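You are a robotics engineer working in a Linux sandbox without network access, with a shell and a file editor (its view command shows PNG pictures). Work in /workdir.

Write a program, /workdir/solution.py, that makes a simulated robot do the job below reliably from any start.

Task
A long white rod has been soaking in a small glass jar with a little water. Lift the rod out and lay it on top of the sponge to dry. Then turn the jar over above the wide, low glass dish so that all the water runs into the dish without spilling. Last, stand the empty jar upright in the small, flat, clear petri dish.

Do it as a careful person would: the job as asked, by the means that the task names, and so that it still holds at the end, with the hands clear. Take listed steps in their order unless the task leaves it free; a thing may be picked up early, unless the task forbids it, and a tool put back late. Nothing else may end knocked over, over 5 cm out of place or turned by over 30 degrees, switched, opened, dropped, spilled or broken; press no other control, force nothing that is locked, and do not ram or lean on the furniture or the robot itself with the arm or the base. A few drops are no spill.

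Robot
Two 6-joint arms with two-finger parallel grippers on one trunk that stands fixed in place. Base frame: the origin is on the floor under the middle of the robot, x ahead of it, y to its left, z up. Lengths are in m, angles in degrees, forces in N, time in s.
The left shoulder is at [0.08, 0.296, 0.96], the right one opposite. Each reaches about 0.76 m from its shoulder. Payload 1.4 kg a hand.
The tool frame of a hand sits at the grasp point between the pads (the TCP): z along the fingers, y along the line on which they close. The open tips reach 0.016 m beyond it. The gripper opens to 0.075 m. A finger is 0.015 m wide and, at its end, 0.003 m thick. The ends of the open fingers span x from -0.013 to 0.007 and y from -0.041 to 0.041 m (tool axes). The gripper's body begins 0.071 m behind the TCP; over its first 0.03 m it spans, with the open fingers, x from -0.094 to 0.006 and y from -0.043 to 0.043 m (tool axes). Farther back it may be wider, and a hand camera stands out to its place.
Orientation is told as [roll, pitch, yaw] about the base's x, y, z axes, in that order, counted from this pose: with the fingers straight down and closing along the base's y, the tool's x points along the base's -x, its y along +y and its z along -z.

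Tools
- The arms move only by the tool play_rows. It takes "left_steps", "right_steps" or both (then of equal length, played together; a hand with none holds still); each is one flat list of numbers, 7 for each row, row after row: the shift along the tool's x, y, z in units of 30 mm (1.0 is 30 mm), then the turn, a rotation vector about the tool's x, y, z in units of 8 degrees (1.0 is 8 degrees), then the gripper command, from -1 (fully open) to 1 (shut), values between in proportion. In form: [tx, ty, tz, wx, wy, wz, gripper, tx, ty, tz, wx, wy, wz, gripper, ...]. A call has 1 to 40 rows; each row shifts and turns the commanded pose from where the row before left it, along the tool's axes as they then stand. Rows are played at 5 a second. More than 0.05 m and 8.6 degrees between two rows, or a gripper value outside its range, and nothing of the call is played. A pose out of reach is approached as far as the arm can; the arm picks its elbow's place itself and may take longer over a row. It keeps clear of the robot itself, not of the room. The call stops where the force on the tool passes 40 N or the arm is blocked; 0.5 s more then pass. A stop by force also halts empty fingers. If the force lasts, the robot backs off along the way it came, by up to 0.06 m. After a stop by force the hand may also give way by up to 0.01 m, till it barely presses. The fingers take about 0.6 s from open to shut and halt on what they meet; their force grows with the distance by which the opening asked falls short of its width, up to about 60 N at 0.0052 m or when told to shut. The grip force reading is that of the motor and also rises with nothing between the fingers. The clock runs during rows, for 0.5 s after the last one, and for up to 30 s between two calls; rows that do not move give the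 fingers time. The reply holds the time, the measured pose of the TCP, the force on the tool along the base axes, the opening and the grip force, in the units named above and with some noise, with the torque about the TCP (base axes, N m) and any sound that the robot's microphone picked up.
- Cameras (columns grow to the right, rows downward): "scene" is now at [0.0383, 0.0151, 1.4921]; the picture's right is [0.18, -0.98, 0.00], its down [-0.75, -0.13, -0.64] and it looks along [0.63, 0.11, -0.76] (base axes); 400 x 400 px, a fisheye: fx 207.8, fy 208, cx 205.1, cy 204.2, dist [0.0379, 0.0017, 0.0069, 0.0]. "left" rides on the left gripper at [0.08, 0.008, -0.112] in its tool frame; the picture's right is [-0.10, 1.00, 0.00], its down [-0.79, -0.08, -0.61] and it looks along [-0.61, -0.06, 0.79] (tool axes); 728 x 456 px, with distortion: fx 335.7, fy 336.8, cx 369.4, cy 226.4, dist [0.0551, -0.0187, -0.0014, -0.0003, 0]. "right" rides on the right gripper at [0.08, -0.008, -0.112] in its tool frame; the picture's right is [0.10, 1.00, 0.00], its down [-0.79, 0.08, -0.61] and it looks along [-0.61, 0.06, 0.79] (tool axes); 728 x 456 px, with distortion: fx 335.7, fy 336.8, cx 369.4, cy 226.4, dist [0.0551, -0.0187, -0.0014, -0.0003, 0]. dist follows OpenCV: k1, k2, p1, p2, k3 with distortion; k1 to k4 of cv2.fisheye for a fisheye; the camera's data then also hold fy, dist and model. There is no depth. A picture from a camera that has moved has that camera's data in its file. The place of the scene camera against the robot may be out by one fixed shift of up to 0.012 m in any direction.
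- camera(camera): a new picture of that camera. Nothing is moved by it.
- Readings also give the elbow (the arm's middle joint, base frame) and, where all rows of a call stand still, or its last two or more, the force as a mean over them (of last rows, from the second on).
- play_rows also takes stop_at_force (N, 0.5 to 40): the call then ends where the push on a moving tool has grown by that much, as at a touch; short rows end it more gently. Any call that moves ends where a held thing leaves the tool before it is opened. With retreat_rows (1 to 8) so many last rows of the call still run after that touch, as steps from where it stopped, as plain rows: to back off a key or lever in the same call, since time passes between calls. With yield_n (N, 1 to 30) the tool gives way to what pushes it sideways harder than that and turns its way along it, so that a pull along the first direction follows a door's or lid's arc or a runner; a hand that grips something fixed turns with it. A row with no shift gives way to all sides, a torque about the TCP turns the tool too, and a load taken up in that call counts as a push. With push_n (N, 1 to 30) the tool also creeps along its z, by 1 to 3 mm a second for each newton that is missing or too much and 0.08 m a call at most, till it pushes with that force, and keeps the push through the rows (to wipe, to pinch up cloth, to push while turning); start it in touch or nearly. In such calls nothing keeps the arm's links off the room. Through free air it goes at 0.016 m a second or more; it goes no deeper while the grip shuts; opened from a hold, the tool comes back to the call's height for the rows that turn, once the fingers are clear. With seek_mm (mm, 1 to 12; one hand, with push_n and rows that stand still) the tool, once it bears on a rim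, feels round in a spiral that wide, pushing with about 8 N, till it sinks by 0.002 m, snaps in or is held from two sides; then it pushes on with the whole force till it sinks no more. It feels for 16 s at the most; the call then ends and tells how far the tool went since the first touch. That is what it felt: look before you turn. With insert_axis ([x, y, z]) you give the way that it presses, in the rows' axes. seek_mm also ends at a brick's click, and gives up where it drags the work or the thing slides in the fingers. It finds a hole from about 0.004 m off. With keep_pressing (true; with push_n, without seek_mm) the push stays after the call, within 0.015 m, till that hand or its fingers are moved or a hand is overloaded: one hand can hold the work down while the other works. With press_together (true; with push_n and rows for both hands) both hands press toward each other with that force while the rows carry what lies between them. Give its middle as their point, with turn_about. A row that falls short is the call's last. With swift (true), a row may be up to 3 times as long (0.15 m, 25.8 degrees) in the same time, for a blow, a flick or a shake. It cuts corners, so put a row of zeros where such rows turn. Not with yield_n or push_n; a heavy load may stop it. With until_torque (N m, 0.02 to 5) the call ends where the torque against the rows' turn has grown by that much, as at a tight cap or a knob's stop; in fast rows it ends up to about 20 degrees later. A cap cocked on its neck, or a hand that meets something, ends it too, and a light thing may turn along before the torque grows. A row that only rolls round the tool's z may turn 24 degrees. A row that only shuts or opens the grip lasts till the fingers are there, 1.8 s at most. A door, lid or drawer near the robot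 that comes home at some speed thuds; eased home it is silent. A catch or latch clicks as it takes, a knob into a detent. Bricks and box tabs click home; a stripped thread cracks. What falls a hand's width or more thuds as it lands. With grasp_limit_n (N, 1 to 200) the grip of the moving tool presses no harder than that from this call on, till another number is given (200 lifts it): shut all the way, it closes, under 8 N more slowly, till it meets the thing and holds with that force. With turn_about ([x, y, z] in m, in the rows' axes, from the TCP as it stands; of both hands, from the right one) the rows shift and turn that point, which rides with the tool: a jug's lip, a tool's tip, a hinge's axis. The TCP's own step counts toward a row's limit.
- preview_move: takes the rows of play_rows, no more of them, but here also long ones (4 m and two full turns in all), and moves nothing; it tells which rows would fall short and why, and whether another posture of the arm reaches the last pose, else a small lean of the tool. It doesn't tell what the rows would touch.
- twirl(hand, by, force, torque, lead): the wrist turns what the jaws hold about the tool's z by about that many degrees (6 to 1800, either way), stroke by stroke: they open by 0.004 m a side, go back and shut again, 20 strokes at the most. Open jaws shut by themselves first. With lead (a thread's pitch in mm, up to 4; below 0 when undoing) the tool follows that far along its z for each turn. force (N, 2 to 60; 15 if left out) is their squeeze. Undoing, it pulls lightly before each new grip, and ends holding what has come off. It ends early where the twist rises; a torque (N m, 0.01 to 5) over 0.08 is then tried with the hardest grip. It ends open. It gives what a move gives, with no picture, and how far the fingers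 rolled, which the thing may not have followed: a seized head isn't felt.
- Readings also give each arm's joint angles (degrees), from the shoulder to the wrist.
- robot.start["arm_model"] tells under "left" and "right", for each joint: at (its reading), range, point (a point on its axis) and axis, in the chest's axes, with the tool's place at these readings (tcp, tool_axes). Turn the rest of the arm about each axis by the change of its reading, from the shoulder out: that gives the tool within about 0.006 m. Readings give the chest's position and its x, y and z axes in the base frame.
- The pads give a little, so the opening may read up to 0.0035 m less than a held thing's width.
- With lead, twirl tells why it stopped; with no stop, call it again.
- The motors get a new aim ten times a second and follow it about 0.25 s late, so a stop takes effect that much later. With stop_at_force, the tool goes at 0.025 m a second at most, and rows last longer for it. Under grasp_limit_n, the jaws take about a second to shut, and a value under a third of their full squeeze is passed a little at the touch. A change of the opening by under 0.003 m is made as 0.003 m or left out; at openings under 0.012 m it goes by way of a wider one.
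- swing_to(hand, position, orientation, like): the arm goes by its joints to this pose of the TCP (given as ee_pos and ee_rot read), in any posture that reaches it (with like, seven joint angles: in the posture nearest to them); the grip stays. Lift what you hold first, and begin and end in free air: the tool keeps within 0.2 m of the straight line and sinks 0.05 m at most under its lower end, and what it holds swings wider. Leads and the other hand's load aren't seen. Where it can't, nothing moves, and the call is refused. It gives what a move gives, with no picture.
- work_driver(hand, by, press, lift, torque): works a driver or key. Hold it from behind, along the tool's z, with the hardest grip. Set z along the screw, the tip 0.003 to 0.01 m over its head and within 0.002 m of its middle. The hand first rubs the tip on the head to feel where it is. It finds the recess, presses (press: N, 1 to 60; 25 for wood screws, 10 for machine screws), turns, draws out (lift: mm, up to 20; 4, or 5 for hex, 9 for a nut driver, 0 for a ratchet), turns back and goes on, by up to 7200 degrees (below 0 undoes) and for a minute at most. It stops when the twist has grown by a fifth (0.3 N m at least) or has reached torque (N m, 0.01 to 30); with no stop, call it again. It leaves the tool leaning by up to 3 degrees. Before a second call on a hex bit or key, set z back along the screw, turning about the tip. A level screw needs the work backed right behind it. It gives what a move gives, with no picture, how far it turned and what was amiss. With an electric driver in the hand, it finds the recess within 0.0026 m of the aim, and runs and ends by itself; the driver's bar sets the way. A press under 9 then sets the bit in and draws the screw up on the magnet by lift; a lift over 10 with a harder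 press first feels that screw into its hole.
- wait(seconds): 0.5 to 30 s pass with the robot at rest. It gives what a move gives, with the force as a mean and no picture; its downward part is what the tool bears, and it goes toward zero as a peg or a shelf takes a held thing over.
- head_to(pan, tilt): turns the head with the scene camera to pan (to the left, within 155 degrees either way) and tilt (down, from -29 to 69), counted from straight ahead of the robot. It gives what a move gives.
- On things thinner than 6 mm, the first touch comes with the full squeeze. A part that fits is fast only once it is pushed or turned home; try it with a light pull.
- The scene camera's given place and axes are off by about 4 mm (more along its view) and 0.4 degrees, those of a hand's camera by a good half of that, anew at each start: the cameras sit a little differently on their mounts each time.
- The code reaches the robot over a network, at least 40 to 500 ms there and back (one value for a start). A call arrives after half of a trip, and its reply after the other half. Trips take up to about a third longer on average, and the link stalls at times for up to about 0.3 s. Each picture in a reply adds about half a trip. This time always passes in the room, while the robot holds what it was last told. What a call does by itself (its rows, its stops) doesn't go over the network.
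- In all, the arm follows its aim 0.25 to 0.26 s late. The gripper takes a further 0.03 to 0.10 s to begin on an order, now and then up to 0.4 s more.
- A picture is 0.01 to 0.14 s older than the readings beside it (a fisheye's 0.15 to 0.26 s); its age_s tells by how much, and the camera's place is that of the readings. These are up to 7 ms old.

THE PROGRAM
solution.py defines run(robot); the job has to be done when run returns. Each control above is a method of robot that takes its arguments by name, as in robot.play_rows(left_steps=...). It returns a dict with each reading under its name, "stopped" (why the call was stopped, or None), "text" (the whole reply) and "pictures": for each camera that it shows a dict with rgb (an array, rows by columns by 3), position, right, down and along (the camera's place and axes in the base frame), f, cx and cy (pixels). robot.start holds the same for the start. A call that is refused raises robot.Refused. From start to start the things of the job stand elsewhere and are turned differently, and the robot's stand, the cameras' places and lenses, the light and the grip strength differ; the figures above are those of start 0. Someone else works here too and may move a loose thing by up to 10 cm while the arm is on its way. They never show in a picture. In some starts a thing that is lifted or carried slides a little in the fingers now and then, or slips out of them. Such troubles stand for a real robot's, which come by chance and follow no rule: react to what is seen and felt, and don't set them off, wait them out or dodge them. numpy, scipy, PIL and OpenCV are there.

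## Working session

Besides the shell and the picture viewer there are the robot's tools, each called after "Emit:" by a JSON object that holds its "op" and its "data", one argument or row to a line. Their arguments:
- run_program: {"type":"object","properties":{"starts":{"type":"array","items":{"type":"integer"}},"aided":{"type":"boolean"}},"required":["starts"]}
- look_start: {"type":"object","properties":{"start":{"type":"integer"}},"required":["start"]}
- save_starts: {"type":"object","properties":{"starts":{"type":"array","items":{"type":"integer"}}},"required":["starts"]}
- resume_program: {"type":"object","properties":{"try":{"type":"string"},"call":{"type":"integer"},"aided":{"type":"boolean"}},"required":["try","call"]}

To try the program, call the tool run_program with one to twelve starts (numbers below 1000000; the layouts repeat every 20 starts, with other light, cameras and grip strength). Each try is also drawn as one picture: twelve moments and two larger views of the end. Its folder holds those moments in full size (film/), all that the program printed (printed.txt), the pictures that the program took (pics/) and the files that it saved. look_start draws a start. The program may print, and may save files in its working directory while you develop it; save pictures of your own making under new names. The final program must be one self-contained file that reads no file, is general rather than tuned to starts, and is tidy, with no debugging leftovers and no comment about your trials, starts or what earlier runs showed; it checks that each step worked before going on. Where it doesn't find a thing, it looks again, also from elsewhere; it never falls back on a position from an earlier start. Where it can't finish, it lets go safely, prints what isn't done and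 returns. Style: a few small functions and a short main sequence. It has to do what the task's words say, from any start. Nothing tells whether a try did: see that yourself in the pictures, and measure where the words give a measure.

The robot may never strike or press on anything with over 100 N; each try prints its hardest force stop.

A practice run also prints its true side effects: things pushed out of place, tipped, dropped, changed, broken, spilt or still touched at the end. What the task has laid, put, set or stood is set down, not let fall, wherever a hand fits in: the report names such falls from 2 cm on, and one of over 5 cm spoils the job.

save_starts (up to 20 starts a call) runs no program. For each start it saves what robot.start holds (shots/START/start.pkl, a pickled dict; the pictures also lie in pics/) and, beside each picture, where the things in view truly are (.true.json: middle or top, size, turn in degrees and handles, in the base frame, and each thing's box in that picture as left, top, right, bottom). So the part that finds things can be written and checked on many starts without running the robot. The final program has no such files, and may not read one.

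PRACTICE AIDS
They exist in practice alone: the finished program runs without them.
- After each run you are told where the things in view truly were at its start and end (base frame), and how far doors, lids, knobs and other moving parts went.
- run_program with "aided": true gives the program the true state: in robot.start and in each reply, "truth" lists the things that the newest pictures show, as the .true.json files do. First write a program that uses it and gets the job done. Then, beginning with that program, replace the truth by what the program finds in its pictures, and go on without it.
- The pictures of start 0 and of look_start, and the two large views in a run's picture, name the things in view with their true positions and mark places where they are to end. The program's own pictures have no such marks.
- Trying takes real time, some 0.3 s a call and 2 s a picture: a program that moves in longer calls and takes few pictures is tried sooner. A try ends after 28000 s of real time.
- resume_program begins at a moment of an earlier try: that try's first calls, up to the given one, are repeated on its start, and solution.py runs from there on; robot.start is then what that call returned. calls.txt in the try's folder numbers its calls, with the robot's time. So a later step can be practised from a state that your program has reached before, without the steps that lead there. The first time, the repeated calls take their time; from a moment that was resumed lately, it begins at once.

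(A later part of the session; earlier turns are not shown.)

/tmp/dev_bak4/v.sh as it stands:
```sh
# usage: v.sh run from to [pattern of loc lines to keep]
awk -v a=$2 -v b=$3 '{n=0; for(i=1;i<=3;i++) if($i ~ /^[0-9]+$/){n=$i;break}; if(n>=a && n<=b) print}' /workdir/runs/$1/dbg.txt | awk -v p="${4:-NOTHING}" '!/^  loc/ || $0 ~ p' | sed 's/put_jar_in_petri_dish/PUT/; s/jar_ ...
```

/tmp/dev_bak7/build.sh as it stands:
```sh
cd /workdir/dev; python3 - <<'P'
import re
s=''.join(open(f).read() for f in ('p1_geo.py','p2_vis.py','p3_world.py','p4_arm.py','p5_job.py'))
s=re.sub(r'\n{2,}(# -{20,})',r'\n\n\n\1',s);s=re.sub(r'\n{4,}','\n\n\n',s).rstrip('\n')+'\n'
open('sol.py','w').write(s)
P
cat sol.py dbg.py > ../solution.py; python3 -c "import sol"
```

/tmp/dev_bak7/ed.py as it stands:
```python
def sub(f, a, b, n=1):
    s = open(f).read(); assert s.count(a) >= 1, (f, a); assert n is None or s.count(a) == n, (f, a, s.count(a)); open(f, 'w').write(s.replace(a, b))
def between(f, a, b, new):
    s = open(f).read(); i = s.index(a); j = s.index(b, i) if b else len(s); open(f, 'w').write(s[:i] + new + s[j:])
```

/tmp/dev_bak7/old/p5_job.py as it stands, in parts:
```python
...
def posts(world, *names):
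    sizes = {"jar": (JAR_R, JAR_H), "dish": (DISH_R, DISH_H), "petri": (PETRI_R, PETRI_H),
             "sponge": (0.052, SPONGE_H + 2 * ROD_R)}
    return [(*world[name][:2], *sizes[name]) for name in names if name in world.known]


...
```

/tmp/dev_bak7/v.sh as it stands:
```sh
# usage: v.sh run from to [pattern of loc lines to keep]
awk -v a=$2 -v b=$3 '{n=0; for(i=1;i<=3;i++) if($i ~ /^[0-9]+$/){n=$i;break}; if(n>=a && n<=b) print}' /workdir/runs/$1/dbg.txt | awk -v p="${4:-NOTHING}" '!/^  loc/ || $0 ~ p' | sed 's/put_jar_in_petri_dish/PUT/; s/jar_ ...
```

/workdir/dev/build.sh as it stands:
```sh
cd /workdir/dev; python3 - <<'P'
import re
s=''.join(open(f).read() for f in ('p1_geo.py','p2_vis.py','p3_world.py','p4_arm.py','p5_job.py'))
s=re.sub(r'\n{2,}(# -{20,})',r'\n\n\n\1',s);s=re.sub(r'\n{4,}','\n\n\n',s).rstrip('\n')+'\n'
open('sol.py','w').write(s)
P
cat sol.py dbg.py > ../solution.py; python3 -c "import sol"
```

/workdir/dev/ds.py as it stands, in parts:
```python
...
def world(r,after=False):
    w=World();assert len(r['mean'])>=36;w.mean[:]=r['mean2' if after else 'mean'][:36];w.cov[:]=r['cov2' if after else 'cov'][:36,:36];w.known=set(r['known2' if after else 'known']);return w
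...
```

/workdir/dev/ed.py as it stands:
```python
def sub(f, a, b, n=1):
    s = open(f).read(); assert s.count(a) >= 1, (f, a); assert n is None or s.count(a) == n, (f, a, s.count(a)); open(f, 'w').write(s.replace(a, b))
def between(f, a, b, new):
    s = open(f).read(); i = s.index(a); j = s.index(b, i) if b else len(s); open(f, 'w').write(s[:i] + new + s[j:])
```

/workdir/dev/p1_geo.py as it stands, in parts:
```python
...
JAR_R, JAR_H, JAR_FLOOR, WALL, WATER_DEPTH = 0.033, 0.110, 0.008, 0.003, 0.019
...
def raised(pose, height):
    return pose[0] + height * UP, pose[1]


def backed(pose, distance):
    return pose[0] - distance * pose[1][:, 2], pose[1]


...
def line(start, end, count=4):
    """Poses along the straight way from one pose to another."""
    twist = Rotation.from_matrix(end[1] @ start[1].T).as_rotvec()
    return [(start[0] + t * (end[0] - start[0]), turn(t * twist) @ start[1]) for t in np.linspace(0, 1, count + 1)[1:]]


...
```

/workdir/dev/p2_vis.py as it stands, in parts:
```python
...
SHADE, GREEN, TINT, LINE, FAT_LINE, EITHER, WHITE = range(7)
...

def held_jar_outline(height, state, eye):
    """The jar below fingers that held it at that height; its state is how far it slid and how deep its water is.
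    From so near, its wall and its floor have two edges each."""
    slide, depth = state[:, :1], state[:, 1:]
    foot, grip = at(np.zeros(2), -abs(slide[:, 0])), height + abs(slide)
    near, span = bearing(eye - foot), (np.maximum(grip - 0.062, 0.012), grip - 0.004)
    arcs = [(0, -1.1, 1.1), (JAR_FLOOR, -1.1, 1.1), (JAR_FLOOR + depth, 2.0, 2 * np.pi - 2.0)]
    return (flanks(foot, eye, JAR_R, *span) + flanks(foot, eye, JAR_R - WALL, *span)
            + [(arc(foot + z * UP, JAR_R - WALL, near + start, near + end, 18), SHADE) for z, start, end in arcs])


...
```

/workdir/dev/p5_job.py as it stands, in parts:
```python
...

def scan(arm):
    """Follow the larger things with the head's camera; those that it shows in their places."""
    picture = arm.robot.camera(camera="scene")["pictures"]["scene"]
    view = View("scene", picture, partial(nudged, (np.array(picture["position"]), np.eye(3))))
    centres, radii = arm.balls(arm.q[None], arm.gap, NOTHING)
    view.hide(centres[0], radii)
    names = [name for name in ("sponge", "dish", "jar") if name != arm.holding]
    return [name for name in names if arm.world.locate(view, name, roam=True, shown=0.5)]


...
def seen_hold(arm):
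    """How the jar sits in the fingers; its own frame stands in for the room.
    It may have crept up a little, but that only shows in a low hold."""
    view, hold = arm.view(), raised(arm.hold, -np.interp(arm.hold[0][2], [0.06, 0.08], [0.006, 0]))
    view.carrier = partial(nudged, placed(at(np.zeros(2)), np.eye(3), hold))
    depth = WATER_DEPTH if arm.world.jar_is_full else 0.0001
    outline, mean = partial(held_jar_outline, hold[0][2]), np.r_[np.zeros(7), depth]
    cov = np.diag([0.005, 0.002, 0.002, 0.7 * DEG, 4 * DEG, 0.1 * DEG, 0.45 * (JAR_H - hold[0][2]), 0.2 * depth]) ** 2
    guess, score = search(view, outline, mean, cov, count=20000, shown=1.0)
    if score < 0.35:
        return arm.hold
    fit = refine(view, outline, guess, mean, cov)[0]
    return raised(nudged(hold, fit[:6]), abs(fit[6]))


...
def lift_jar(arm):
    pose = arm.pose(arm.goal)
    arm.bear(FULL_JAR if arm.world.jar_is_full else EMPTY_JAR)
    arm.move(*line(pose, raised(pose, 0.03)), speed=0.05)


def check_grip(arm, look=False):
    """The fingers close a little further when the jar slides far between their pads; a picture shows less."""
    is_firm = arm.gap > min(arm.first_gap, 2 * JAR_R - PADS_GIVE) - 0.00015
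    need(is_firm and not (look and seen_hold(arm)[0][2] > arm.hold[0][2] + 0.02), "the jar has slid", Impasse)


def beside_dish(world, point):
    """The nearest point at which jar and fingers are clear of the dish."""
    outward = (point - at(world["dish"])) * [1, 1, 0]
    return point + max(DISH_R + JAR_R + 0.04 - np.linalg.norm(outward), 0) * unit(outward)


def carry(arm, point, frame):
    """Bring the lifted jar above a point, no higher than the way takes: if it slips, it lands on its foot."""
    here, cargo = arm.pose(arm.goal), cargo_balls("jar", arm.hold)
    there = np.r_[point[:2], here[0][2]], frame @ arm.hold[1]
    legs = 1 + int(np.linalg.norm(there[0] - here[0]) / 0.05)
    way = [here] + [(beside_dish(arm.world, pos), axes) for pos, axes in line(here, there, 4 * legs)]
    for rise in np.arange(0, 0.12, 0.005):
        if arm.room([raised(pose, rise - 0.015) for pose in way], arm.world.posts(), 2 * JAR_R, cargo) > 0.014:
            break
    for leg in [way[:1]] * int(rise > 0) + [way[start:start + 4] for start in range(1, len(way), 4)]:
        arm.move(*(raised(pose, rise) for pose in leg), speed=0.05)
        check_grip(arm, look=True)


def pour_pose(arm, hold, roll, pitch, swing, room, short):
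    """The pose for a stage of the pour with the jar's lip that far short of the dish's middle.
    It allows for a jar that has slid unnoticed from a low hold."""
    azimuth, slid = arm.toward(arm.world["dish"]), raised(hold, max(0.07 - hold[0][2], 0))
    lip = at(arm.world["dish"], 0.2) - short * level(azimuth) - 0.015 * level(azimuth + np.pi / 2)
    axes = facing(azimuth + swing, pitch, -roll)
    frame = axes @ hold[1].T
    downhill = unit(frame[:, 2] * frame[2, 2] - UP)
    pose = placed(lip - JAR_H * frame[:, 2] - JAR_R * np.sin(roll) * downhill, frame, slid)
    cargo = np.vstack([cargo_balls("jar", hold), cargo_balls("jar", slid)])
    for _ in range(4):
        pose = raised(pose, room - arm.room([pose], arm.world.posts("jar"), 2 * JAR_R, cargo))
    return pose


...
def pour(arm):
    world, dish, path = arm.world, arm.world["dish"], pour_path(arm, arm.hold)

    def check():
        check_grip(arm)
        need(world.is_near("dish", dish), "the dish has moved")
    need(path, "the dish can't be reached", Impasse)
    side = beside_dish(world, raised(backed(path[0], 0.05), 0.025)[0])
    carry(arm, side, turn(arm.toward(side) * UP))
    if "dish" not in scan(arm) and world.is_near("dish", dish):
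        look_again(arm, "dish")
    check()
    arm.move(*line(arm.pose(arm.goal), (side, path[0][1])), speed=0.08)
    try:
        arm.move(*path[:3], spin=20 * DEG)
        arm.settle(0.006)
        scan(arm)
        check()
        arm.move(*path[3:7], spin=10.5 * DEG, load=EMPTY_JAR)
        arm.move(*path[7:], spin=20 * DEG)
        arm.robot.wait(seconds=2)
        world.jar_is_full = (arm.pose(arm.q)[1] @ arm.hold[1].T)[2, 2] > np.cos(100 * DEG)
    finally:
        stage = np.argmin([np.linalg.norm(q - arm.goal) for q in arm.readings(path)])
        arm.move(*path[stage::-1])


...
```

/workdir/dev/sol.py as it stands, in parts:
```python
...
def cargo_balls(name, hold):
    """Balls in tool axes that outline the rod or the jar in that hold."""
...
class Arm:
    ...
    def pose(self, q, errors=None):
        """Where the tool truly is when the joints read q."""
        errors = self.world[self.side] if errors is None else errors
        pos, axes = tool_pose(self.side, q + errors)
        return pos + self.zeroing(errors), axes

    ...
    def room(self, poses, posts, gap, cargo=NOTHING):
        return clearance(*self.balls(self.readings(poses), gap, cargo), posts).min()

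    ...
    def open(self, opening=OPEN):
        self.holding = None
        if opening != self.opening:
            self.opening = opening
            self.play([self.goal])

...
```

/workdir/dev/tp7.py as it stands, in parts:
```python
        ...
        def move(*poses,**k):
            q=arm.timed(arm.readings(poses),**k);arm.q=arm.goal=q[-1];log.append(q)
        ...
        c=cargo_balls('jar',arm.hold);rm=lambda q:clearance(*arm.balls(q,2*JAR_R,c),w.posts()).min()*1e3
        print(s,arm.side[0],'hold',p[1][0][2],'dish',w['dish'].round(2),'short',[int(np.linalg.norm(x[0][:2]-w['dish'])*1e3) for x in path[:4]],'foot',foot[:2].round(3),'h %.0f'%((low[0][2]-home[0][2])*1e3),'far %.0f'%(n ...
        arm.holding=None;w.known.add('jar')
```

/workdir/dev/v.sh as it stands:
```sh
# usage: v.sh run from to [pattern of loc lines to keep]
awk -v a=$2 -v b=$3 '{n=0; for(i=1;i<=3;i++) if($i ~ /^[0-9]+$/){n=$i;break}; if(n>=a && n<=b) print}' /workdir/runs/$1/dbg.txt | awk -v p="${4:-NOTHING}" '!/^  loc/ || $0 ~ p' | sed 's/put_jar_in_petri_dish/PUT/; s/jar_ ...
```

```bash
cd /workdir/dev; python3 - <<'P'
from ed import *
sub('p2_vis.py','def held_jar_outline(height, state, eye):','def held_jar_outline(height, is_full, state, eye):',1)
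sub('p2_vis.py','''    From so near, its wall and its floor have two edges each."""''','''    From so near, its wall and its floor have two edges each; the water's far edge is the surest of all."""''',1)
sub('p2_vis.py','''    arcs = [(0, -1.1, 1.1), (JAR_FLOOR, -1.1, 1.1), (JAR_FLOOR + depth, 2.0, 2 * np.pi - 2.0)]
''','''    arcs = [(0, -1.1, 1.1, 18), (JAR_FLOOR, -1.1, 1.1, 18),
            (JAR_FLOOR + depth, 2.0, 2 * np.pi - 2.0, 36 if is_full else 18)]
''',1)
sub('p2_vis.py','''near + start, near + end, 18), SHADE) for z, start, end in arcs])''','''near + a, near + b, count), SHADE) for z, a, b, count in arcs])''',1)
sub('p5_job.py','''    outline, mean = partial(held_jar_outline, hold[0][2]), np.r_[np.zeros(7), depth]''','''    outline, mean = partial(held_jar_outline, hold[0][2], arm.world.jar_is_full), np.r_[np.zeros(7), depth]''',1)
P
sh build.sh; for w in 0 0.1 0.25; do echo W $w; python3 tp7.py $w | cut -c1-200; done
```

```text
W 0
0 r hold 0.055 dish [0.51 0.14] short [16, 42, 59, 61] foot [ 0.43  -0.012] h 70 far 175 high 175 legs 5 room 30 33 53 sponge [ 0.49 -0.12] miss 0
0 l hold 0.055 dish [0.51 0.14] short [16, 42, 59, 61] foot [0.333 0.144] h 70 far 330 high 175 legs 8 room 19 33 52 sponge [ 0.49 -0.12] miss 0
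1 r hold 0.045 dish [0.59 0.18] short [78, 69, 62, 59] foot [0.477 0.054] h 70 far 173 high 95 legs 5 room 21 35 61 sponge [0.51 0.01] miss 0
1 l hold 0.055 dish [0.59 0.18] short [16, 42, 59, 61] foot [0.418 0.164] h 70 far 281 high 175 legs 7 room 18 33 52 sponge [0.51 0.01] miss 0
2 r hold 0.045 dish [0.58 0.16] short [59, 54, 55, 62] foot [0.47  0.025] h 30 far 171 high 114 legs 4 room 16 34 61 sponge [ 0.58 -0.15] miss 0
3 l hold 0.045 dish [0.66 0.22] short [15, 42, 59, 62] foot [0.488 0.19 ] h 50 far 250 high 174 legs 6 room 23 34 61 sponge [ 0.58 -0.05] miss 0
4 r hold 0.045 dish [0.6  0.18] short [88, 69, 62, 57] foot [0.481 0.056] h 70 far 170 high 85 legs 5 room 30 35 61 sponge [0.5 0. ] miss 0
5 r hold 0.065 dish [0.6 0.2] short [94, 79, 67, 53] foot [0.487 0.066] h 70 far 169 high 79 legs 5 room 31 33 43 sponge [ 0.52 -0.08] miss 0
6 r hold 0.045 dish [0.56 0.11] short [16, 42, 59, 62] foot [ 0.46  -0.031] h 70 far 184 high 163 legs 5 room 30 35 61 sponge [ 0.5  -0.08] miss 0
7 r hold 0.045 dish [0.56 0.18] short [56, 49, 53, 61] foot [0.455 0.044] h 70 far 190 high 118 legs 5 room 30 35 61 sponge [ 0.53 -0.12] miss 0
8 r hold 0.065 dish [0.63 0.12] short [76, 65, 56, 58] foot [0.505 0.006] h 70 far 176 high 97 legs 5 room 21 34 43 sponge [ 0.58 -0.1 ] miss 0
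9 r hold 0.045 dish [0.56 0.18] short [57, 51, 54, 62] foot [0.455 0.044] h 70 far 190 high 117 legs 5 room 30 35 61 sponge [ 0.5  -0.02] miss 0
10 r hold 0.045 dish [0.6  0.18] short [97, 75, 65, 56] foot [0.488 0.057] h 70 far 164 high 76 legs 5 room 30 35 61 sponge [0.48 0.04] miss 0
11 r hold 0.045 dish [0.59 0.18] short [78, 69, 58, 59] foot [0.477 0.045] h 70 far 169 high 95 legs 5 room 30 35 61 sponge [ 0.48 -0.  ] miss 0
12 r hold 0.065 dish [0.56 0.18] short [64, 47, 52, 61] foot [0.454 0.045] h 70 far 192 high 109 legs 5 room 32 33 44 sponge [ 0.52 -0.07] miss 0
13 r hold 0.045 dish [0.5  0.16] short [15, 42, 59, 62] foot [0.424 0.006] h 70 far 185 high 172 legs 5 room 29 35 61 sponge [ 0.47 -0.08] miss 0
14 r hold 0.045 dish [0.59 0.18] short [88, 69, 62, 59] foot [0.478 0.055] h 70 far 172 high 85 legs 5 room 23 35 61 sponge [0.5  0.03] miss 0
15 r hold 0.045 dish [0.56 0.2 ] short [68, 61, 58, 62] foot [0.456 0.063] h 70 far 151 high 105 legs 5 room 24 35 61 sponge [0.45 0.08] miss 0
16 r hold 0.045 dish [0.59 0.09] short [20, 39, 59, 61] foot [ 0.474 -0.045] h 70 far 167 high 156 legs 5 room 30 35 61 sponge [ 0.52 -0.11] miss 0
17 r hold 0.07 dish [0.56 0.25] short [108, 95, 80, 58] foot [0.458 0.113] h 70 far 186 high 65 legs 5 room 30 34 37 sponge [ 0.54 -0.01] miss 0
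18 r hold 0.045 dish [0.6  0.19] short [88, 77, 67, 57] foot [0.481 0.06 ] h 70 far 172 high 85 legs 5 room 30 35 61 sponge [0.51 0.02] miss 0
19 r hold 0.045 dish [0.55 0.12] short [21, 42, 59, 62] foot [ 0.449 -0.017] h 70 far 155 high 155 legs 5 room 26 35 62 sponge [ 0.45 -0.04] miss 0
W 0.1
0 r hold 0.055 dish [0.51 0.14] short [16, 42, 59, 61] foot [ 0.48  -0.027] h 70 far 123 high 170 legs 4 room 30 35 53 sponge [ 0.49 -0.12] miss 0
0 l hold 0.055 dish [0.51 0.14] short [16, 42, 59, 61] foot [0.358 0.054] h 70 far 264 high 166 legs 7 room 19 34 52 sponge [ 0.49 -0.12] miss 0
1 r hold 0.045 dish [0.59 0.18] short [78, 69, 62, 59] foot [0.495 0.041] h 70 far 152 high 95 legs 5 room 21 36 61 sponge [0.51 0.01] miss 0
1 l hold 0.055 dish [0.59 0.18] short [16, 42, 59, 61] foot [0.448 0.087] h 70 far 214 high 168 legs 6 room 18 34 52 sponge [0.51 0.01] miss 0
2 r hold 0.045 dish [0.58 0.16] short [59, 54, 55, 62] foot [0.489 0.011] h 30 far 149 high 114 legs 3 room 16 34 61 sponge [ 0.58 -0.15] miss 0
3 l hold 0.045 dish [0.66 0.22] short [15, 42, 59, 62] foot [0.516 0.124] h 45 far 187 high 167 legs 5 room 22 28 61 sponge [ 0.58 -0.05] miss 0
4 r hold 0.045 dish [0.6  0.18] short [88, 69, 62, 57] foot [0.497 0.043] h 70 far 150 high 85 legs 5 room 30 36 61 sponge [0.5 0. ] miss 0
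5 r hold 0.065 dish [0.6 0.2] short [94, 79, 67, 53] foot [0.503 0.053] h 70 far 149 high 79 legs 4 room 31 34 43 sponge [ 0.52 -0.08] miss 0
6 r hold 0.045 dish [0.56 0.11] short [16, 42, 59, 62] foot [ 0.5   -0.052] h 70 far 140 high 160 legs 4 room 30 35 61 sponge [ 0.5  -0.08] miss 0
7 r hold 0.045 dish [0.56 0.18] short [56, 49, 53, 61] foot [0.479 0.028] h 70 far 162 high 117 legs 5 room 30 35 61 sponge [ 0.53 -0.12] miss 0
8 r hold 0.065 dish [0.63 0.12] short [76, 65, 56, 58] foot [ 0.521 -0.009] h 70 far 157 high 97 legs 5 room 21 34 43 sponge [ 0.58 -0.1 ] miss 0
9 r hold 0.045 dish [0.56 0.18] short [57, 51, 54, 62] foot [0.479 0.028] h 70 far 163 high 116 legs 5 room 30 35 61 sponge [ 0.5  -0.02] miss 0
10 r hold 0.045 dish [0.6  0.18] short [97, 75, 65, 56] foot [0.503 0.046] h 70 far 146 high 76 legs 4 room 30 36 61 sponge [0.48 0.04] miss 0
11 r hold 0.045 dish [0.59 0.18] short [78, 69, 58, 59] foot [0.494 0.032] h 70 far 149 high 95 legs 4 room 30 36 61 sponge [ 0.48 -0.  ] miss 0
12 r hold 0.065 dish [0.56 0.18] short [64, 47, 52, 61] foot [0.476 0.03 ] h 65 far 166 high 108 legs 5 room 27 32 44 sponge [ 0.52 -0.07] miss 0
13 r hold 0.045 dish [0.5  0.16] short [15, 42, 59, 62] foot [ 0.473 -0.01 ] h 65 far 133 high 167 legs 4 room 28 34 61 sponge [ 0.47 -0.08] miss 0
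14 r hold 0.045 dish [0.59 0.18] short [88, 69, 62, 59] foot [0.495 0.043] h 70 far 152 high 85 legs 5 room 23 36 61 sponge [0.5  0.03] miss 0
15 r hold 0.045 dish [0.56 0.2 ] short [68, 61, 58, 62] foot [0.473 0.052] h 70 far 132 high 104 legs 4 room 24 36 61 sponge [0.45 0.08] miss 0
16 r hold 0.045 dish [0.59 0.09] short [20, 39, 59, 61] foot [ 0.504 -0.066] h 70 far 133 high 154 legs 4 room 30 34 61 sponge [ 0.52 -0.11] miss 0
17 r hold 0.07 dish [0.56 0.25] short [108, 95, 80, 58] foot [0.475 0.102] h 70 far 167 high 65 legs 5 room 30 35 37 sponge [ 0.54 -0.01] miss 0
18 r hold 0.045 dish [0.6  0.19] short [88, 77, 67, 57] foot [0.497 0.047] h 70 far 152 high 85 legs 5 room 30 36 61 sponge [0.51 0.02] miss 0
19 r hold 0.045 dish [0.55 0.12] short [21, 42, 59, 62] foot [ 0.478 -0.035] h 70 far 123 high 153 legs 4 room 26 34 62 sponge [ 0.45 -0.04] miss 0
W 0.25
0 r hold 0.055 dish [0.51 0.14] short [16, 42, 59, 61] foot [ 0.525 -0.028] h 70 far 79 high 166 legs 3 room 31 34 53 sponge [ 0.49 -0.12] miss 0
0 l hold 0.055 dish [0.51 0.14] short [16, 42, 59, 61] foot [ 0.469 -0.025] h 70 far 134 high 157 legs 4 room 19 35 52 sponge [ 0.49 -0.12] miss 0
1 r hold 0.045 dish [0.59 0.18] short [78, 69, 62, 59] foot [0.523 0.025] h 70 far 120 high 98 legs 4 room 21 35 61 sponge [0.51 0.01] miss 0
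1 l hold 0.055 dish [0.59 0.18] short [16, 42, 59, 61] foot [0.524 0.025] h 70 far 119 high 160 legs 4 room 18 34 52 sponge [0.51 0.01] miss 0
2 r hold 0.045 dish [0.58 0.16] short [59, 54, 55, 62] foot [ 0.521 -0.005] h 30 far 115 high 116 legs 3 room 17 25 61 sponge [ 0.58 -0.15] miss 0
3 l hold 0.045 dish [0.66 0.22] short [15, 42, 59, 62] foot [0.575 0.071] h 30 far 110 high 161 legs 3 room 16 20 61 sponge [ 0.58 -0.05] miss 0
4 r hold 0.045 dish [0.6  0.18] short [88, 69, 62, 57] foot [0.523 0.028] h 70 far 120 high 89 legs 4 room 30 35 61 sponge [0.5 0. ] miss 0
5 r hold 0.065 dish [0.6 0.2] short [94, 79, 67, 53] foot [0.528 0.039] h 60 far 120 high 84 legs 4 room 24 29 43 sponge [ 0.52 -0.08] miss 0
6 r hold 0.045 dish [0.56 0.11] short [16, 42, 59, 62] foot [ 0.546 -0.063] h 70 far 92 high 157 legs 3 room 30 35 61 sponge [ 0.5  -0.08] miss 0
7 r hold 0.045 dish [0.56 0.18] short [56, 49, 53, 61] foot [0.516 0.013] h 70 far 123 high 120 legs 4 room 30 35 61 sponge [ 0.53 -0.12] miss 0
8 r hold 0.065 dish [0.63 0.12] short [76, 65, 56, 58] foot [ 0.548 -0.028] h 70 far 125 high 100 legs 4 room 21 33 43 sponge [ 0.58 -0.1 ] miss 0
9 r hold 0.045 dish [0.56 0.18] short [57, 51, 54, 62] foot [0.516 0.013] h 70 far 123 high 119 legs 4 room 30 35 61 sponge [ 0.5  -0.02] miss 0
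10 r hold 0.045 dish [0.6  0.18] short [97, 75, 65, 56] foot [0.527 0.031] h 70 far 118 high 81 legs 4 room 30 35 61 sponge [0.48 0.04] miss 0
11 r hold 0.045 dish [0.59 0.18] short [78, 69, 58, 59] foot [0.522 0.017] h 70 far 118 high 98 legs 4 room 30 35 61 sponge [ 0.48 -0.  ] miss 0
12 r hold 0.065 dish [0.56 0.18] short [64, 47, 52, 61] foot [0.512 0.014] h 65 far 128 high 112 legs 4 room 32 33 44 sponge [ 0.52 -0.07] miss 0
13 r hold 0.045 dish [0.5  0.16] short [15, 42, 59, 62] foot [ 0.518 -0.011] h 65 far 91 high 164 legs 3 room 29 35 61 sponge [ 0.47 -0.08] miss 0
14 r hold 0.045 dish [0.59 0.18] short [88, 69, 62, 59] foot [0.521 0.027] h 70 far 122 high 89 legs 4 room 23 35 61 sponge [0.5  0.03] miss 0
15 r hold 0.045 dish [0.56 0.2 ] short [68, 61, 58, 62] foot [0.499 0.039] h 70 far 103 high 106 legs 4 room 24 35 61 sponge [0.45 0.08] miss 0
16 r hold 0.045 dish [0.59 0.09] short [20, 39, 59, 61] foot [ 0.545 -0.082] h 70 far 91 high 153 legs 3 room 30 35 61 sponge [ 0.52 -0.11] miss 0
17 r hold 0.07 dish [0.56 0.25] short [108, 95, 80, 58] foot [0.502 0.089] h 70 far 137 high 73 legs 4 room 30 34 37 sponge [ 0.54 -0.01] miss 0
18 r hold 0.045 dish [0.6  0.19] short [88, 77, 67, 57] foot [0.524 0.032] h 70 far 121 high 89 legs 4 room 30 35 61 sponge [0.51 0.02] miss 0
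19 r hold 0.045 dish [0.55 0.12] short [21, 42, 59, 62] foot [ 0.516 -0.047] h 70 far 85 high 152 legs 3 room 26 35 62 sponge [ 0.45 -0.04] miss 0
```

```bash
cd /workdir/dev; python3 - <<'P'
from ed import *
between('p5_job.py','def carry(arm, point, frame):','def pour_pose(','''def carry(arm, point, frame):
    """Bring the lifted jar above a point, no higher than the way takes: a glass is carried low."""
    here, cargo, rise = arm.pose(arm.goal), cargo_balls("jar", arm.hold), 0.0
    there = np.r_[point[:2], here[0][2]], frame @ arm.hold[1]
    legs = 1 + int(np.linalg.norm(there[0] - here[0]) / 0.05)
    way = [here] + [(beside_dish(arm.world, pos), axes) for pos, axes in line(here, there, 4 * legs)]
    for leg in (way[start:start + 5] for start in range(0, 4 * legs, 4)):
        for rise in np.arange(rise, 0.12, 0.005):
            if arm.room([raised(pose, rise - 0.015) for pose in leg], arm.world.posts(), 2 * JAR_R, cargo) > 0.014:
                break
        arm.move(*(raised(pose, rise) for pose in leg), speed=0.05)
        check_grip(arm, look=True)


''')
sub('p5_job.py','''    scan(arm)
    lift_jar(arm)
''','''    scan(arm)
    lift_jar(arm)
    check_grip(arm, look=True)
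''',1)
sub('p5_job.py','''    side = beside_dish(world, raised(backed(path[0], 0.05), 0.025)[0])
''','''    side = raised(backed(path[0], 0.05), 0.025)[0]
    side = beside_dish(world, side + 0.25 * (arm.pose(arm.goal)[0] - side) * [1, 1, 0])
''',1)
P
sh build.sh; grep -n "def carry" -A14 p5_job.py
python3 - <<'P'
import re
s=open('/workdir/dev/tp7.py').read()
s=s.replace("""'h %.0f'%((low[0][2]-home[0][2])*1e3)""","""'h',[round((arm.pose(q[-1])[0][2]-home[0][2])*1e3) for q in log[:n]]""").replace(""",'dish',w['dish'].round(2),'short',[int(np.linalg.norm(x[0][:2]-w['dish'])*1e3) for x in path[:4]]""","")
open('/workdir/dev/tp7.py','w').write(s)
P
python3 tp7.py 0.25 | cut -c1-200
```

```text
321:def carry(arm, point, frame):
322-    """Bring the lifted jar above a point, no higher than the way takes: a glass is carried low."""
323-    here, cargo, rise = arm.pose(arm.goal), cargo_balls("jar", arm.hold), 0.0
324-    there = np.r_[point[:2], here[0][2]], frame @ arm.hold[1]
325-    legs = 1 + int(np.linalg.norm(there[0] - here[0]) / 0.05)
326-    way = [here] + [(beside_dish(arm.world, pos), axes) for pos, axes in line(here, there, 4 * legs)]
327-    for leg in (way[start:start + 5] for start in range(0, 4 * legs, 4)):
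328-        for rise in np.arange(rise, 0.12, 0.005):
329-            if arm.room([raised(pose, rise - 0.015) for pose in leg], arm.world.posts(), 2 * JAR_R, cargo) > 0.014:
330-                break
331-        arm.move(*(raised(pose, rise) for pose in leg), speed=0.05)
332-        check_grip(arm, look=True)
333-
334-
335-def pour_pose(arm, hold, roll, pitch, swing, room, short):
0 r hold 0.055 foot [ 0.525 -0.028] h [30, 70] far 79 high 166 legs 2 room 21 34 53 sponge [ 0.49 -0.12] miss 0
0 l hold 0.055 foot [ 0.469 -0.025] h [30, 70, 70] far 134 high 157 legs 3 room 16 35 52 sponge [ 0.49 -0.12] miss 0
1 r hold 0.045 foot [0.523 0.025] h [70, 70, 70] far 120 high 98 legs 3 room 21 35 61 sponge [0.51 0.01] miss 0
1 l hold 0.055 foot [0.524 0.025] h [70, 70, 70] far 119 high 160 legs 3 room 18 34 52 sponge [0.51 0.01] miss 0
2 r hold 0.045 foot [ 0.521 -0.005] h [30, 30, 30] far 115 high 116 legs 3 room 17 25 61 sponge [ 0.58 -0.15] miss 0
3 l hold 0.045 foot [0.575 0.071] h [30, 30, 30] far 110 high 161 legs 3 room 16 20 61 sponge [ 0.58 -0.05] miss 0
4 r hold 0.045 foot [0.523 0.028] h [55, 70, 70] far 120 high 89 legs 3 room 25 35 61 sponge [0.5 0. ] miss 0
5 r hold 0.065 foot [0.528 0.039] h [30, 30, 60] far 120 high 84 legs 3 room 24 29 43 sponge [ 0.52 -0.08] miss 0
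6 r hold 0.045 foot [ 0.546 -0.063] h [65, 70] far 92 high 157 legs 2 room 29 35 61 sponge [ 0.5  -0.08] miss 0
7 r hold 0.045 foot [0.516 0.013] h [30, 65, 70] far 123 high 120 legs 3 room 28 35 61 sponge [ 0.53 -0.12] miss 0
8 r hold 0.065 foot [ 0.548 -0.028] h [65, 70, 70] far 125 high 100 legs 3 room 21 33 43 sponge [ 0.58 -0.1 ] miss 0
9 r hold 0.045 foot [0.516 0.013] h [55, 70, 70] far 123 high 119 legs 3 room 25 35 61 sponge [ 0.5  -0.02] miss 0
10 r hold 0.045 foot [0.527 0.031] h [70, 70, 70] far 118 high 81 legs 3 room 30 35 61 sponge [0.48 0.04] miss 0
11 r hold 0.045 foot [0.522 0.017] h [30, 70, 70] far 118 high 98 legs 3 room 14 35 61 sponge [ 0.48 -0.  ] miss 0
12 r hold 0.065 foot [0.512 0.014] h [30, 65, 65] far 128 high 112 legs 3 room 20 33 44 sponge [ 0.52 -0.07] miss 0
13 r hold 0.045 foot [ 0.518 -0.011] h [45, 65] far 91 high 164 legs 2 room 20 35 61 sponge [ 0.47 -0.08] miss 0
14 r hold 0.045 foot [0.521 0.027] h [70, 70, 70] far 122 high 89 legs 3 room 23 35 61 sponge [0.5  0.03] miss 0
15 r hold 0.045 foot [0.499 0.039] h [70, 70, 70] far 103 high 106 legs 3 room 24 35 61 sponge [0.45 0.08] miss 0
16 r hold 0.045 foot [ 0.545 -0.082] h [65, 70] far 91 high 153 legs 2 room 30 35 61 sponge [ 0.52 -0.11] miss 0
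17 r hold 0.07 foot [0.502 0.089] h [60, 65, 70] far 137 high 73 legs 3 room 30 34 37 sponge [ 0.54 -0.01] miss 0
18 r hold 0.045 foot [0.524 0.032] h [65, 70, 70] far 121 high 89 legs 3 room 29 35 61 sponge [0.51 0.02] miss 0
19 r hold 0.045 foot [ 0.516 -0.047] h [30, 70] far 85 high 152 legs 2 room 19 35 62 sponge [ 0.45 -0.04] miss 0
```

Emit:
{"op": "run_program", "data": {
  "starts": [1001,1004,1007,102,103,117,100,106,213,119],
  "aided": true
}}

```text
start 1001: the program ran to its end; ended at 315 s after 115 calls; force stops 0; side effects: none; picture: runs/078_start1001/film.png
truly, at the start (base frame, m): white stirring rod middle [0.651, -0.029, 0.98], turned -45.0 degrees; sponge middle [0.513, 0.01, 0.896]; rod jar middle [0.636, -0.014, 0.935], turned -45.0 degrees; crystallising dish middle [0.59, 0.185, 0.922], turned -127.0 degrees; petri dish middle [0.652, -0.175, 0.887], turned -57.0 degrees; lab wipes box middle [0.545, 0.468, 1.051], turned -56.0 degrees; masking tape roll middle [0.771, -0.255, 0.904], turned -45.0 degrees
truly, at the end (base frame, m): white stirring rod middle [0.512, 0.012, 0.916], turned -149.0 degrees; sponge middle [0.512, 0.01, 0.896]; rod jar middle [0.652, -0.178, 0.939], turned -60.0 degrees; crystallising dish middle [0.59, 0.185, 0.922], turned -127.0 degrees; petri dish middle [0.652, -0.176, 0.887], turned -57.0 degrees; lab wipes box middle [0.545, 0.468, 1.051], turned -56.0 degrees

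start 1004: the program ran to its end; ended at 328 s after 121 calls; force stops 0; side effects: none; picture: runs/078_start1004/film.png
truly, at the start (base frame, m): white stirring rod middle [0.651, -0.029, 0.98], turned -45.0 degrees; sponge middle [0.501, 0.001, 0.896]; rod jar middle [0.636, -0.014, 0.935], turned -45.0 degrees; crystallising dish middle [0.596, 0.185, 0.922], turned 30.0 degrees; petri dish middle [0.553, -0.177, 0.887], turned 48.0 degrees; lab wipes box middle [0.545, 0.468, 1.051], turned -56.0 degrees; masking tape roll middle [0.771, -0.255, 0.904], turned -45.0 degrees
truly, at the end (base frame, m): white stirring rod middle [0.502, -0.001, 0.916], turned 49.0 degrees; sponge middle [0.501, 0.001, 0.896]; rod jar middle [0.558, -0.177, 0.939], turned -58.0 degrees; crystallising dish middle [0.596, 0.185, 0.922], turned 30.0 degrees; petri dish middle [0.553, -0.177, 0.887], turned 48.0 degrees; lab wipes box middle [0.545, 0.468, 1.051], turned -56.0 degrees

start 1007: the program ran to its end; ended at 276 s after 108 calls; force stops 0; side effects: none; picture: runs/078_start1007/film.png
truly, at the start (base frame, m): white stirring rod middle [0.651, -0.029, 0.98], turned -45.0 degrees; sponge middle [0.532, -0.124, 0.896]; rod jar middle [0.636, -0.014, 0.935], turned -45.0 degrees; crystallising dish middle [0.562, 0.18, 0.922], turned -45.0 degrees; petri dish middle [0.674, -0.172, 0.887], turned 118.0 degrees; lab wipes box middle [0.545, 0.468, 1.051], turned -56.0 degrees; masking tape roll middle [0.771, -0.255, 0.904], turned -45.0 degrees
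truly, at the end (base frame, m): white stirring rod middle [0.532, -0.124, 0.916], turned -169.0 degrees; sponge middle [0.532, -0.124, 0.896]; rod jar middle [0.677, -0.171, 0.939], turned -60.0 degrees; crystallising dish middle [0.562, 0.18, 0.922], turned -45.0 degrees; petri dish middle [0.675, -0.172, 0.887], turned 117.0 degrees; lab wipes box middle [0.545, 0.468, 1.051], turned -56.0 degrees

start 102: the program ran to its end; ended at 381 s after 155 calls; force stops 0; side effects: none; picture: runs/078_start102/film.png
truly, at the start (base frame, m): white stirring rod middle [0.651, -0.029, 0.98], turned -45.0 degrees; sponge middle [0.583, -0.146, 0.896]; rod jar middle [0.636, -0.014, 0.935], turned -45.0 degrees; crystallising dish middle [0.583, 0.156, 0.922], turned -42.0 degrees; petri dish middle [0.728, -0.108, 0.887], turned 132.0 degrees; lab wipes box middle [0.545, 0.468, 1.051], turned -56.0 degrees; masking tape roll middle [0.771, -0.255, 0.904], turned -45.0 degrees
truly, at the end (base frame, m): white stirring rod middle [0.583, -0.15, 0.916], turned 30.0 degrees; sponge middle [0.583, -0.146, 0.896]; rod jar middle [0.73, -0.105, 0.939], turned -45.0 degrees; crystallising dish middle [0.583, 0.156, 0.922], turned -42.0 degrees; petri dish middle [0.731, -0.107, 0.887], turned 132.0 degrees; lab wipes box middle [0.545, 0.468, 1.051], turned -56.0 degrees

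start 103: the program ran to its end; ended at 448 s after 183 calls; force stops 0; side effects: none; picture: runs/078_start103/film.png
truly, at the start (base frame, m): white stirring rod middle [0.686, 0.007, 0.98], turned -45.0 degrees; sponge middle [0.584, -0.048, 0.896]; rod jar middle [0.672, 0.021, 0.935], turned -45.0 degrees; crystallising dish middle [0.658, 0.223, 0.922], turned 50.0 degrees; petri dish middle [0.627, -0.176, 0.887], turned 38.0 degrees; lab wipes box middle [0.581, 0.504, 1.051], turned -56.0 degrees; masking tape roll middle [0.806, -0.22, 0.904], turned -45.0 degrees
truly, at the end (base frame, m): white stirring rod middle [0.588, -0.049, 0.916], turned 40.0 degrees; sponge middle [0.584, -0.048, 0.896]; rod jar middle [0.63, -0.177, 0.939], turned -55.0 degrees; crystallising dish middle [0.658, 0.223, 0.922], turned 50.0 degrees; petri dish middle [0.628, -0.176, 0.887], turned 38.0 degrees; lab wipes box middle [0.581, 0.504, 1.051], turned -56.0 degrees
trouble at 56 the jar can't be taken to its next place
trouble at 120 the jar can't be taken to its next place

start 117: the program ran to its end; ended at 319 s after 112 calls; force stops 0; side effects: none; picture: runs/078_start117/film.png
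truly, at the start (base frame, m): white stirring rod middle [0.651, 0.042, 0.98], turned -45.0 degrees; sponge middle [0.535, -0.008, 0.896]; rod jar middle [0.636, 0.057, 0.935], turned -45.0 degrees; crystallising dish middle [0.562, 0.251, 0.922], turned -45.0 degrees; petri dish middle [0.574, -0.164, 0.887], turned 51.0 degrees; lab wipes box middle [0.545, 0.539, 1.051], turned -56.0 degrees; masking tape roll middle [0.771, -0.184, 0.904], turned -45.0 degrees; yellow spray bottle middle [0.715, -0.571, 1.06], turned -10.0 degrees
truly, at the end (base frame, m): white stirring rod middle [0.538, -0.013, 0.916], turned 39.0 degrees; sponge middle [0.535, -0.008, 0.896]; rod jar middle [0.575, -0.164, 0.939], turned -63.0 degrees; crystallising dish middle [0.562, 0.251, 0.922], turned -45.0 degrees; petri dish middle [0.575, -0.163, 0.887], turned 50.0 degrees; lab wipes box middle [0.545, 0.539, 1.051], turned -56.0 degrees

start 100: the program ran to its end; ended at 804 s after 289 calls; force stops 0; side effects: rod jar tipped; spilled 57 ml or g; rod jar was dropped, not set down; something was spilt; picture: runs/078_start100/film.png
truly, at the start (base frame, m): white stirring rod middle [0.616, -0.064, 0.98], turned -45.0 degrees; sponge middle [0.492, -0.116, 0.896]; rod jar middle [0.601, -0.049, 0.935], turned -45.0 degrees; crystallising dish middle [0.506, 0.144, 0.922], turned 50.0 degrees; petri dish middle [0.618, -0.192, 0.887], turned 109.0 degrees; lab wipes box middle [0.51, 0.433, 1.051], turned -56.0 degrees; masking tape roll middle [0.736, -0.29, 0.904], turned -45.0 degrees
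truly, at the end (base frame, m): white stirring rod middle [0.491, -0.116, 0.916], turned -169.0 degrees; sponge middle [0.492, -0.116, 0.896]; rod jar middle [0.59, 0.018, 0.913], turned -46.0 degrees; crystallising dish middle [0.506, 0.144, 0.922], turned 50.0 degrees; petri dish middle [0.618, -0.192, 0.887], turned 109.0 degrees; lab wipes box middle [0.51, 0.433, 1.051], turned -56.0 degrees
trouble at 69 the right arm stopped: the jar slipped out
trouble at 108 the jar wasn't found
trouble at 126 the jar wasn't found
trouble at 144 the jar wasn't found
trouble at 162 the jar wasn't found
trouble at 180 the jar wasn't found
trouble at 198 the jar wasn't found
trouble at 216 the jar wasn't found
trouble at 234 the jar wasn't found
trouble at 252 the jar wasn't found
trouble at 270 the jar wasn't found
trouble at 288 the jar wasn't found
trouble at 288 the jar wasn't found
Not done: empty the jar into the wide dish; stand the jar in the petri dish; see that the rod still lies on the sponge (the jar wasn't found).

start 106: the program ran to its end; ended at 305 s after 121 calls; force stops 0; side effects: none; picture: runs/078_start106/film.png
truly, at the start (base frame, m): white stirring rod middle [0.651, -0.099, 0.98], turned -45.0 degrees; sponge middle [0.503, -0.075, 0.896]; rod jar middle [0.636, -0.085, 0.935], turned -45.0 degrees; crystallising dish middle [0.562, 0.109, 0.922], turned -45.0 degrees; petri dish middle [0.549, -0.258, 0.887], turned 30.0 degrees; lab wipes box middle [0.545, 0.398, 1.051], turned -56.0 degrees; masking tape roll middle [0.771, -0.326, 0.904], turned -45.0 degrees; grey spray bottle middle [0.607, 0.573, 1.035], turned -55.0 degrees
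truly, at the end (base frame, m): white stirring rod middle [0.503, -0.074, 0.916], turned 49.0 degrees; sponge middle [0.503, -0.075, 0.896]; rod jar middle [0.558, -0.256, 0.939], turned -67.0 degrees; crystallising dish middle [0.562, 0.109, 0.922], turned -45.0 degrees; petri dish middle [0.552, -0.258, 0.887], turned 31.0 degrees; lab wipes box middle [0.545, 0.398, 1.051], turned -56.0 degrees; grey spray bottle middle [0.607, 0.573, 1.035], turned -55.0 degrees
truly, parts that move: grey spray bottle trigger turns from 0 (shut) to 20 (open) degrees: -0 at the start, -0 to -0 on the way, -0 at the end

start 213: the program ran to its end; ended at 275 s after 108 calls; force stops 0; side effects: none; picture: runs/078_start213/film.png
truly, at the start (base frame, m): white stirring rod middle [0.616, -0.064, 0.98], turned -45.0 degrees; sponge middle [0.474, -0.082, 0.896]; rod jar middle [0.601, -0.049, 0.935], turned -45.0 degrees; crystallising dish middle [0.5, 0.161, 0.922], turned 141.0 degrees; petri dish middle [0.605, -0.195, 0.887], turned 139.0 degrees; lab wipes box middle [0.51, 0.433, 1.051], turned -56.0 degrees; masking tape roll middle [0.736, -0.29, 0.904], turned -45.0 degrees
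truly, at the end (base frame, m): white stirring rod middle [0.476, -0.084, 0.916], turned 51.0 degrees; sponge middle [0.474, -0.082, 0.896]; rod jar middle [0.602, -0.196, 0.939], turned -97.0 degrees; crystallising dish middle [0.5, 0.161, 0.922], turned 141.0 degrees; petri dish middle [0.605, -0.196, 0.887], turned 139.0 degrees; lab wipes box middle [0.51, 0.433, 1.051], turned -56.0 degrees
truly, parts that move: grey spray bottle trigger turns from 0 (shut) to 20 (open) degrees: -0 at the start, -0 to -0 on the way, -0 at the end

start 119: the program ran to its end; ended at 362 s after 130 calls; force stops 0; side effects: none; picture: runs/078_start119/film.png
truly, at the start (base frame, m): white stirring rod middle [0.616, -0.064, 0.98], turned -45.0 degrees; sponge middle [0.453, -0.042, 0.896]; rod jar middle [0.601, -0.049, 0.935], turned -45.0 degrees; crystallising dish middle [0.552, 0.122, 0.922], turned 51.0 degrees; petri dish middle [0.534, -0.19, 0.887], turned -135.0 degrees; lab wipes box middle [0.51, 0.433, 1.051], turned -56.0 degrees; masking tape roll middle [0.736, -0.29, 0.904], turned -45.0 degrees
truly, at the end (base frame, m): white stirring rod middle [0.458, -0.048, 0.916], turned 49.0 degrees; sponge middle [0.453, -0.042, 0.896]; rod jar middle [0.536, -0.191, 0.939], turned -59.0 degrees; crystallising dish middle [0.552, 0.122, 0.922], turned 50.0 degrees; petri dish middle [0.534, -0.19, 0.887], turned -135.0 degrees; lab wipes box middle [0.51, 0.433, 1.051], turned -56.0 degrees
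trouble at 70 the jar has slid
trouble at 72 the right arm stopped: the jar slipped out
```

```bash
cd /workdir/dev; sh v.sh 078_start100 55 75; echo; sh v.sh 078_start119 58 100; cat so.py; python3 so.py 2>&1 | tail -40
```

```text
 settle 55 0 left [0.2 0.8 2.3] q [ 28. 31. 80. 18. -11. 9.]
 settle 56 1 left [0.9 0.6 0.3] q [ 27. 41. 71. 17. -10. 8.]
 ~ 58 rod jar [0.6, -0.052, 0.935] tilt 0
== 60 158.1 empty_jar>take_jar>lift_jar
 ~ 61 rod jar [0.6, -0.052, 0.958] tilt 1
== 62 165.1 empty_jar>take_jar
 gauge 62 [0.7] was 55 hold [-2. 1.2 55.2] pitch 39.5 roll 0.3 jar at [ 0.606 -0.053 0.96 ] tilt 1.2 gap 0.0648
== 63 165.1 empty_jar>pour>carry
 ~ 63 rod jar [0.562, -0.046, 0.957] tilt 1
 gauge 64 [0.78] was 55 hold [-1.2 0.9 55. ] pitch 39.9 roll 0.2 jar at [ 0.567 -0.044 0.959] tilt 0.9 gap 0.0648
 ~ 65 rod jar [0.524, -0.034, 0.999] tilt 1
 gauge 66 [0.79] was 55 hold [-1.8 1. 55.3] pitch 39.6 roll 0.3 jar at [ 0.528 -0.033 1. ] tilt 1.1 gap 0.0648
== 67 176.0 empty_jar>pour
 ~ 68 rod jar [0.59, 0.018, 0.913] tilt 90
 ! 68 heard: thud
 ! 68 stopped in row 11 (right hand): the held thing left the tool; the commanded pose is now the measured one
TROUBLE 69 the right arm stopped: the jar slipped out
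== 70 183.8 empty_jar>take_jar>find>spot><genexpr>

 settle 58 0 left [0.8 0.3 1.8] q [23. 26. 92. 6. 3. -5.]
 settle 60 0 left [ 0.3 -0.1 -0.3] q [24. 28. 91. 7. 1. -4.]
 settle 61 2 left [-0.2 0.3 -1. ] q [25. 37. 82. 6. 1. -3.]
== 66 172.3 empty_jar>take_jar>lift_jar
 ~ 67 rod jar [0.6, -0.052, 0.957] tilt 1
== 68 179.4 empty_jar>take_jar
 gauge 68 [0.76] was 45 hold [-0. 2.1 43.1] pitch 35.6 roll 0.2 jar at [ 0.602 -0.06 0.96 ] tilt 0.9 gap 0.0629
== 69 179.4 empty_jar>pour>carry
 ~ 69 rod jar [0.565, -0.052, 0.935] tilt 0
 gauge 70 [0.58] was 45 hold [ 3. 1.9 90.9] pitch 32.9 roll -0.0 jar at [ 0.567 -0.06 0.933] tilt 0.2 gap 0.0632
TROUBLE 70 the jar has slid
== 71 184.3 start_afresh>let_go>put_jar_by>hover
 ~ 71 rod jar [0.562, -0.053, 0.935] tilt 0
 ! 71 stopped in row 6 (right hand): the held thing left the tool; the commanded pose is now the measured one
TROUBLE 72 the right arm stopped: the jar slipped out
== 73 189.8 empty_jar>take_jar>find>spot><genexpr>
== 77 195.8 empty_jar>take_jar
 settle 77 0 left [ 0.9 0.6 -0.1] q [ 27. 12. 105. 10. -3. -0.]
 settle 79 0 left [-1. -0.6 -1.3] q [ 27. 19. 102. 6. -3. -0.]
 settle 79 0 left [-1. -0.6 -1.3] q [ 27. 19. 102. 6. -3. -0.]
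 settle 81 0 left [-0.2 -0.1 -0.8] q [ 27. 21. 100. 6. -3. -0.]
 settle 82 0 left [-0.2 -0.1 -0.1] q [27. 30. 93. 4. -3. -0.]
 ~ 83 rod jar [0.564, -0.055, 0.935] tilt 0
== 85 223.2 empty_jar>take_jar>lift_jar
 ~ 86 rod jar [0.562, -0.056, 0.958] tilt 1
== 87 230.3 empty_jar>take_jar
 gauge 87 [0.78] was 45 hold [-1. 2. 44.7] pitch 36.7 roll 0.2 jar at [ 0.564 -0.063 0.96 ] tilt 1.2 gap 0.0629
== 88 230.3 empty_jar>pour>carry
 ~ 88 rod jar [0.534, -0.053, 1.001] tilt 0
 gauge 89 [0.68] was 45 hold [-0.7 2.1 44.3] pitch 36.8 roll 0.0 jar at [ 0.536 -0.06 1.004] tilt 0.6 gap 0.0629
 ~ 90 rod jar [0.504, -0.047, 1.0] tilt 1
 gauge 91 [0.71] was 45 hold [-0.7 2. 44.4] pitch 36.8 roll 0.1 jar at [ 0.506 -0.054 1.002] tilt 1.0 gap 0.0629
== 92 240.4 empty_jar>pour
 ~ 93 rod jar [0.501, -0.044, 1.132] tilt 6
 ~ 94 rod jar [0.597, 0.103, 1.078] tilt 45
 settle 94 0 left [-1.2 1.9 -3.4] q [ 40. 45. 50. 16. -1. -50.]
 ~ 96 rod jar [0.592, 0.106, 1.049] tilt 96
 ~ 97 rod jar [0.561, 0.119, 1.139] tilt 135
 ~ 99 rod jar [0.55, 0.099, 1.063] tilt 8
== 100 279.6 PUT>find>spot><genexpr>
 ~ 100 rod jar [0.336, -0.239, 1.104] tilt 14
"""every loss of the jar: how high the hand was above its grasp, how fast it went sideways, how the jar ended"""
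import sys,os
from ds import *
for d in sys.argv[1:]:
    if not os.path.exists(d+'/log.pkl'): continue
    try: R=list(records(d,True))
    except Exception as e: continue
    for i,r in enumerate(R):
        m=re.search(r'stopped in row (\d+) \((\w+) hand\): the held thing left',r['reply']['text'])
        if not m: continue
        side=m[2];g=max(j for j in range(i) if 'grasp' in R[j]['stack'])
        p=lambda j:np.array(R[j]['reply'][side+'_ee_pos'])
        T0=R[g]['T'].get('jar');T1=R[min(i+2,len(R)-1)]['T'].get('jar')
        print(d[8:].replace('_start','.'),r['n'],[s for s in r['stack'] if s in('lift_jar','pour','hover','take_jar','take_rod','lay_rod')][:1],'row',m[1],'hand from',((p(i-1)-p(g))*1e3).round(),'to',((p(i)-p(g))*1e3).round(),'t %.1f..%.1f'%(R[i-1]['reply']['clock']-R[g]['reply']['clock'],r['reply']['clock']-R[g]['reply']['clock']),T0 and (np.subtract(T1['centre'],T0['centre'])*1e3).round(),T1 and T1.get('tilt'))
```

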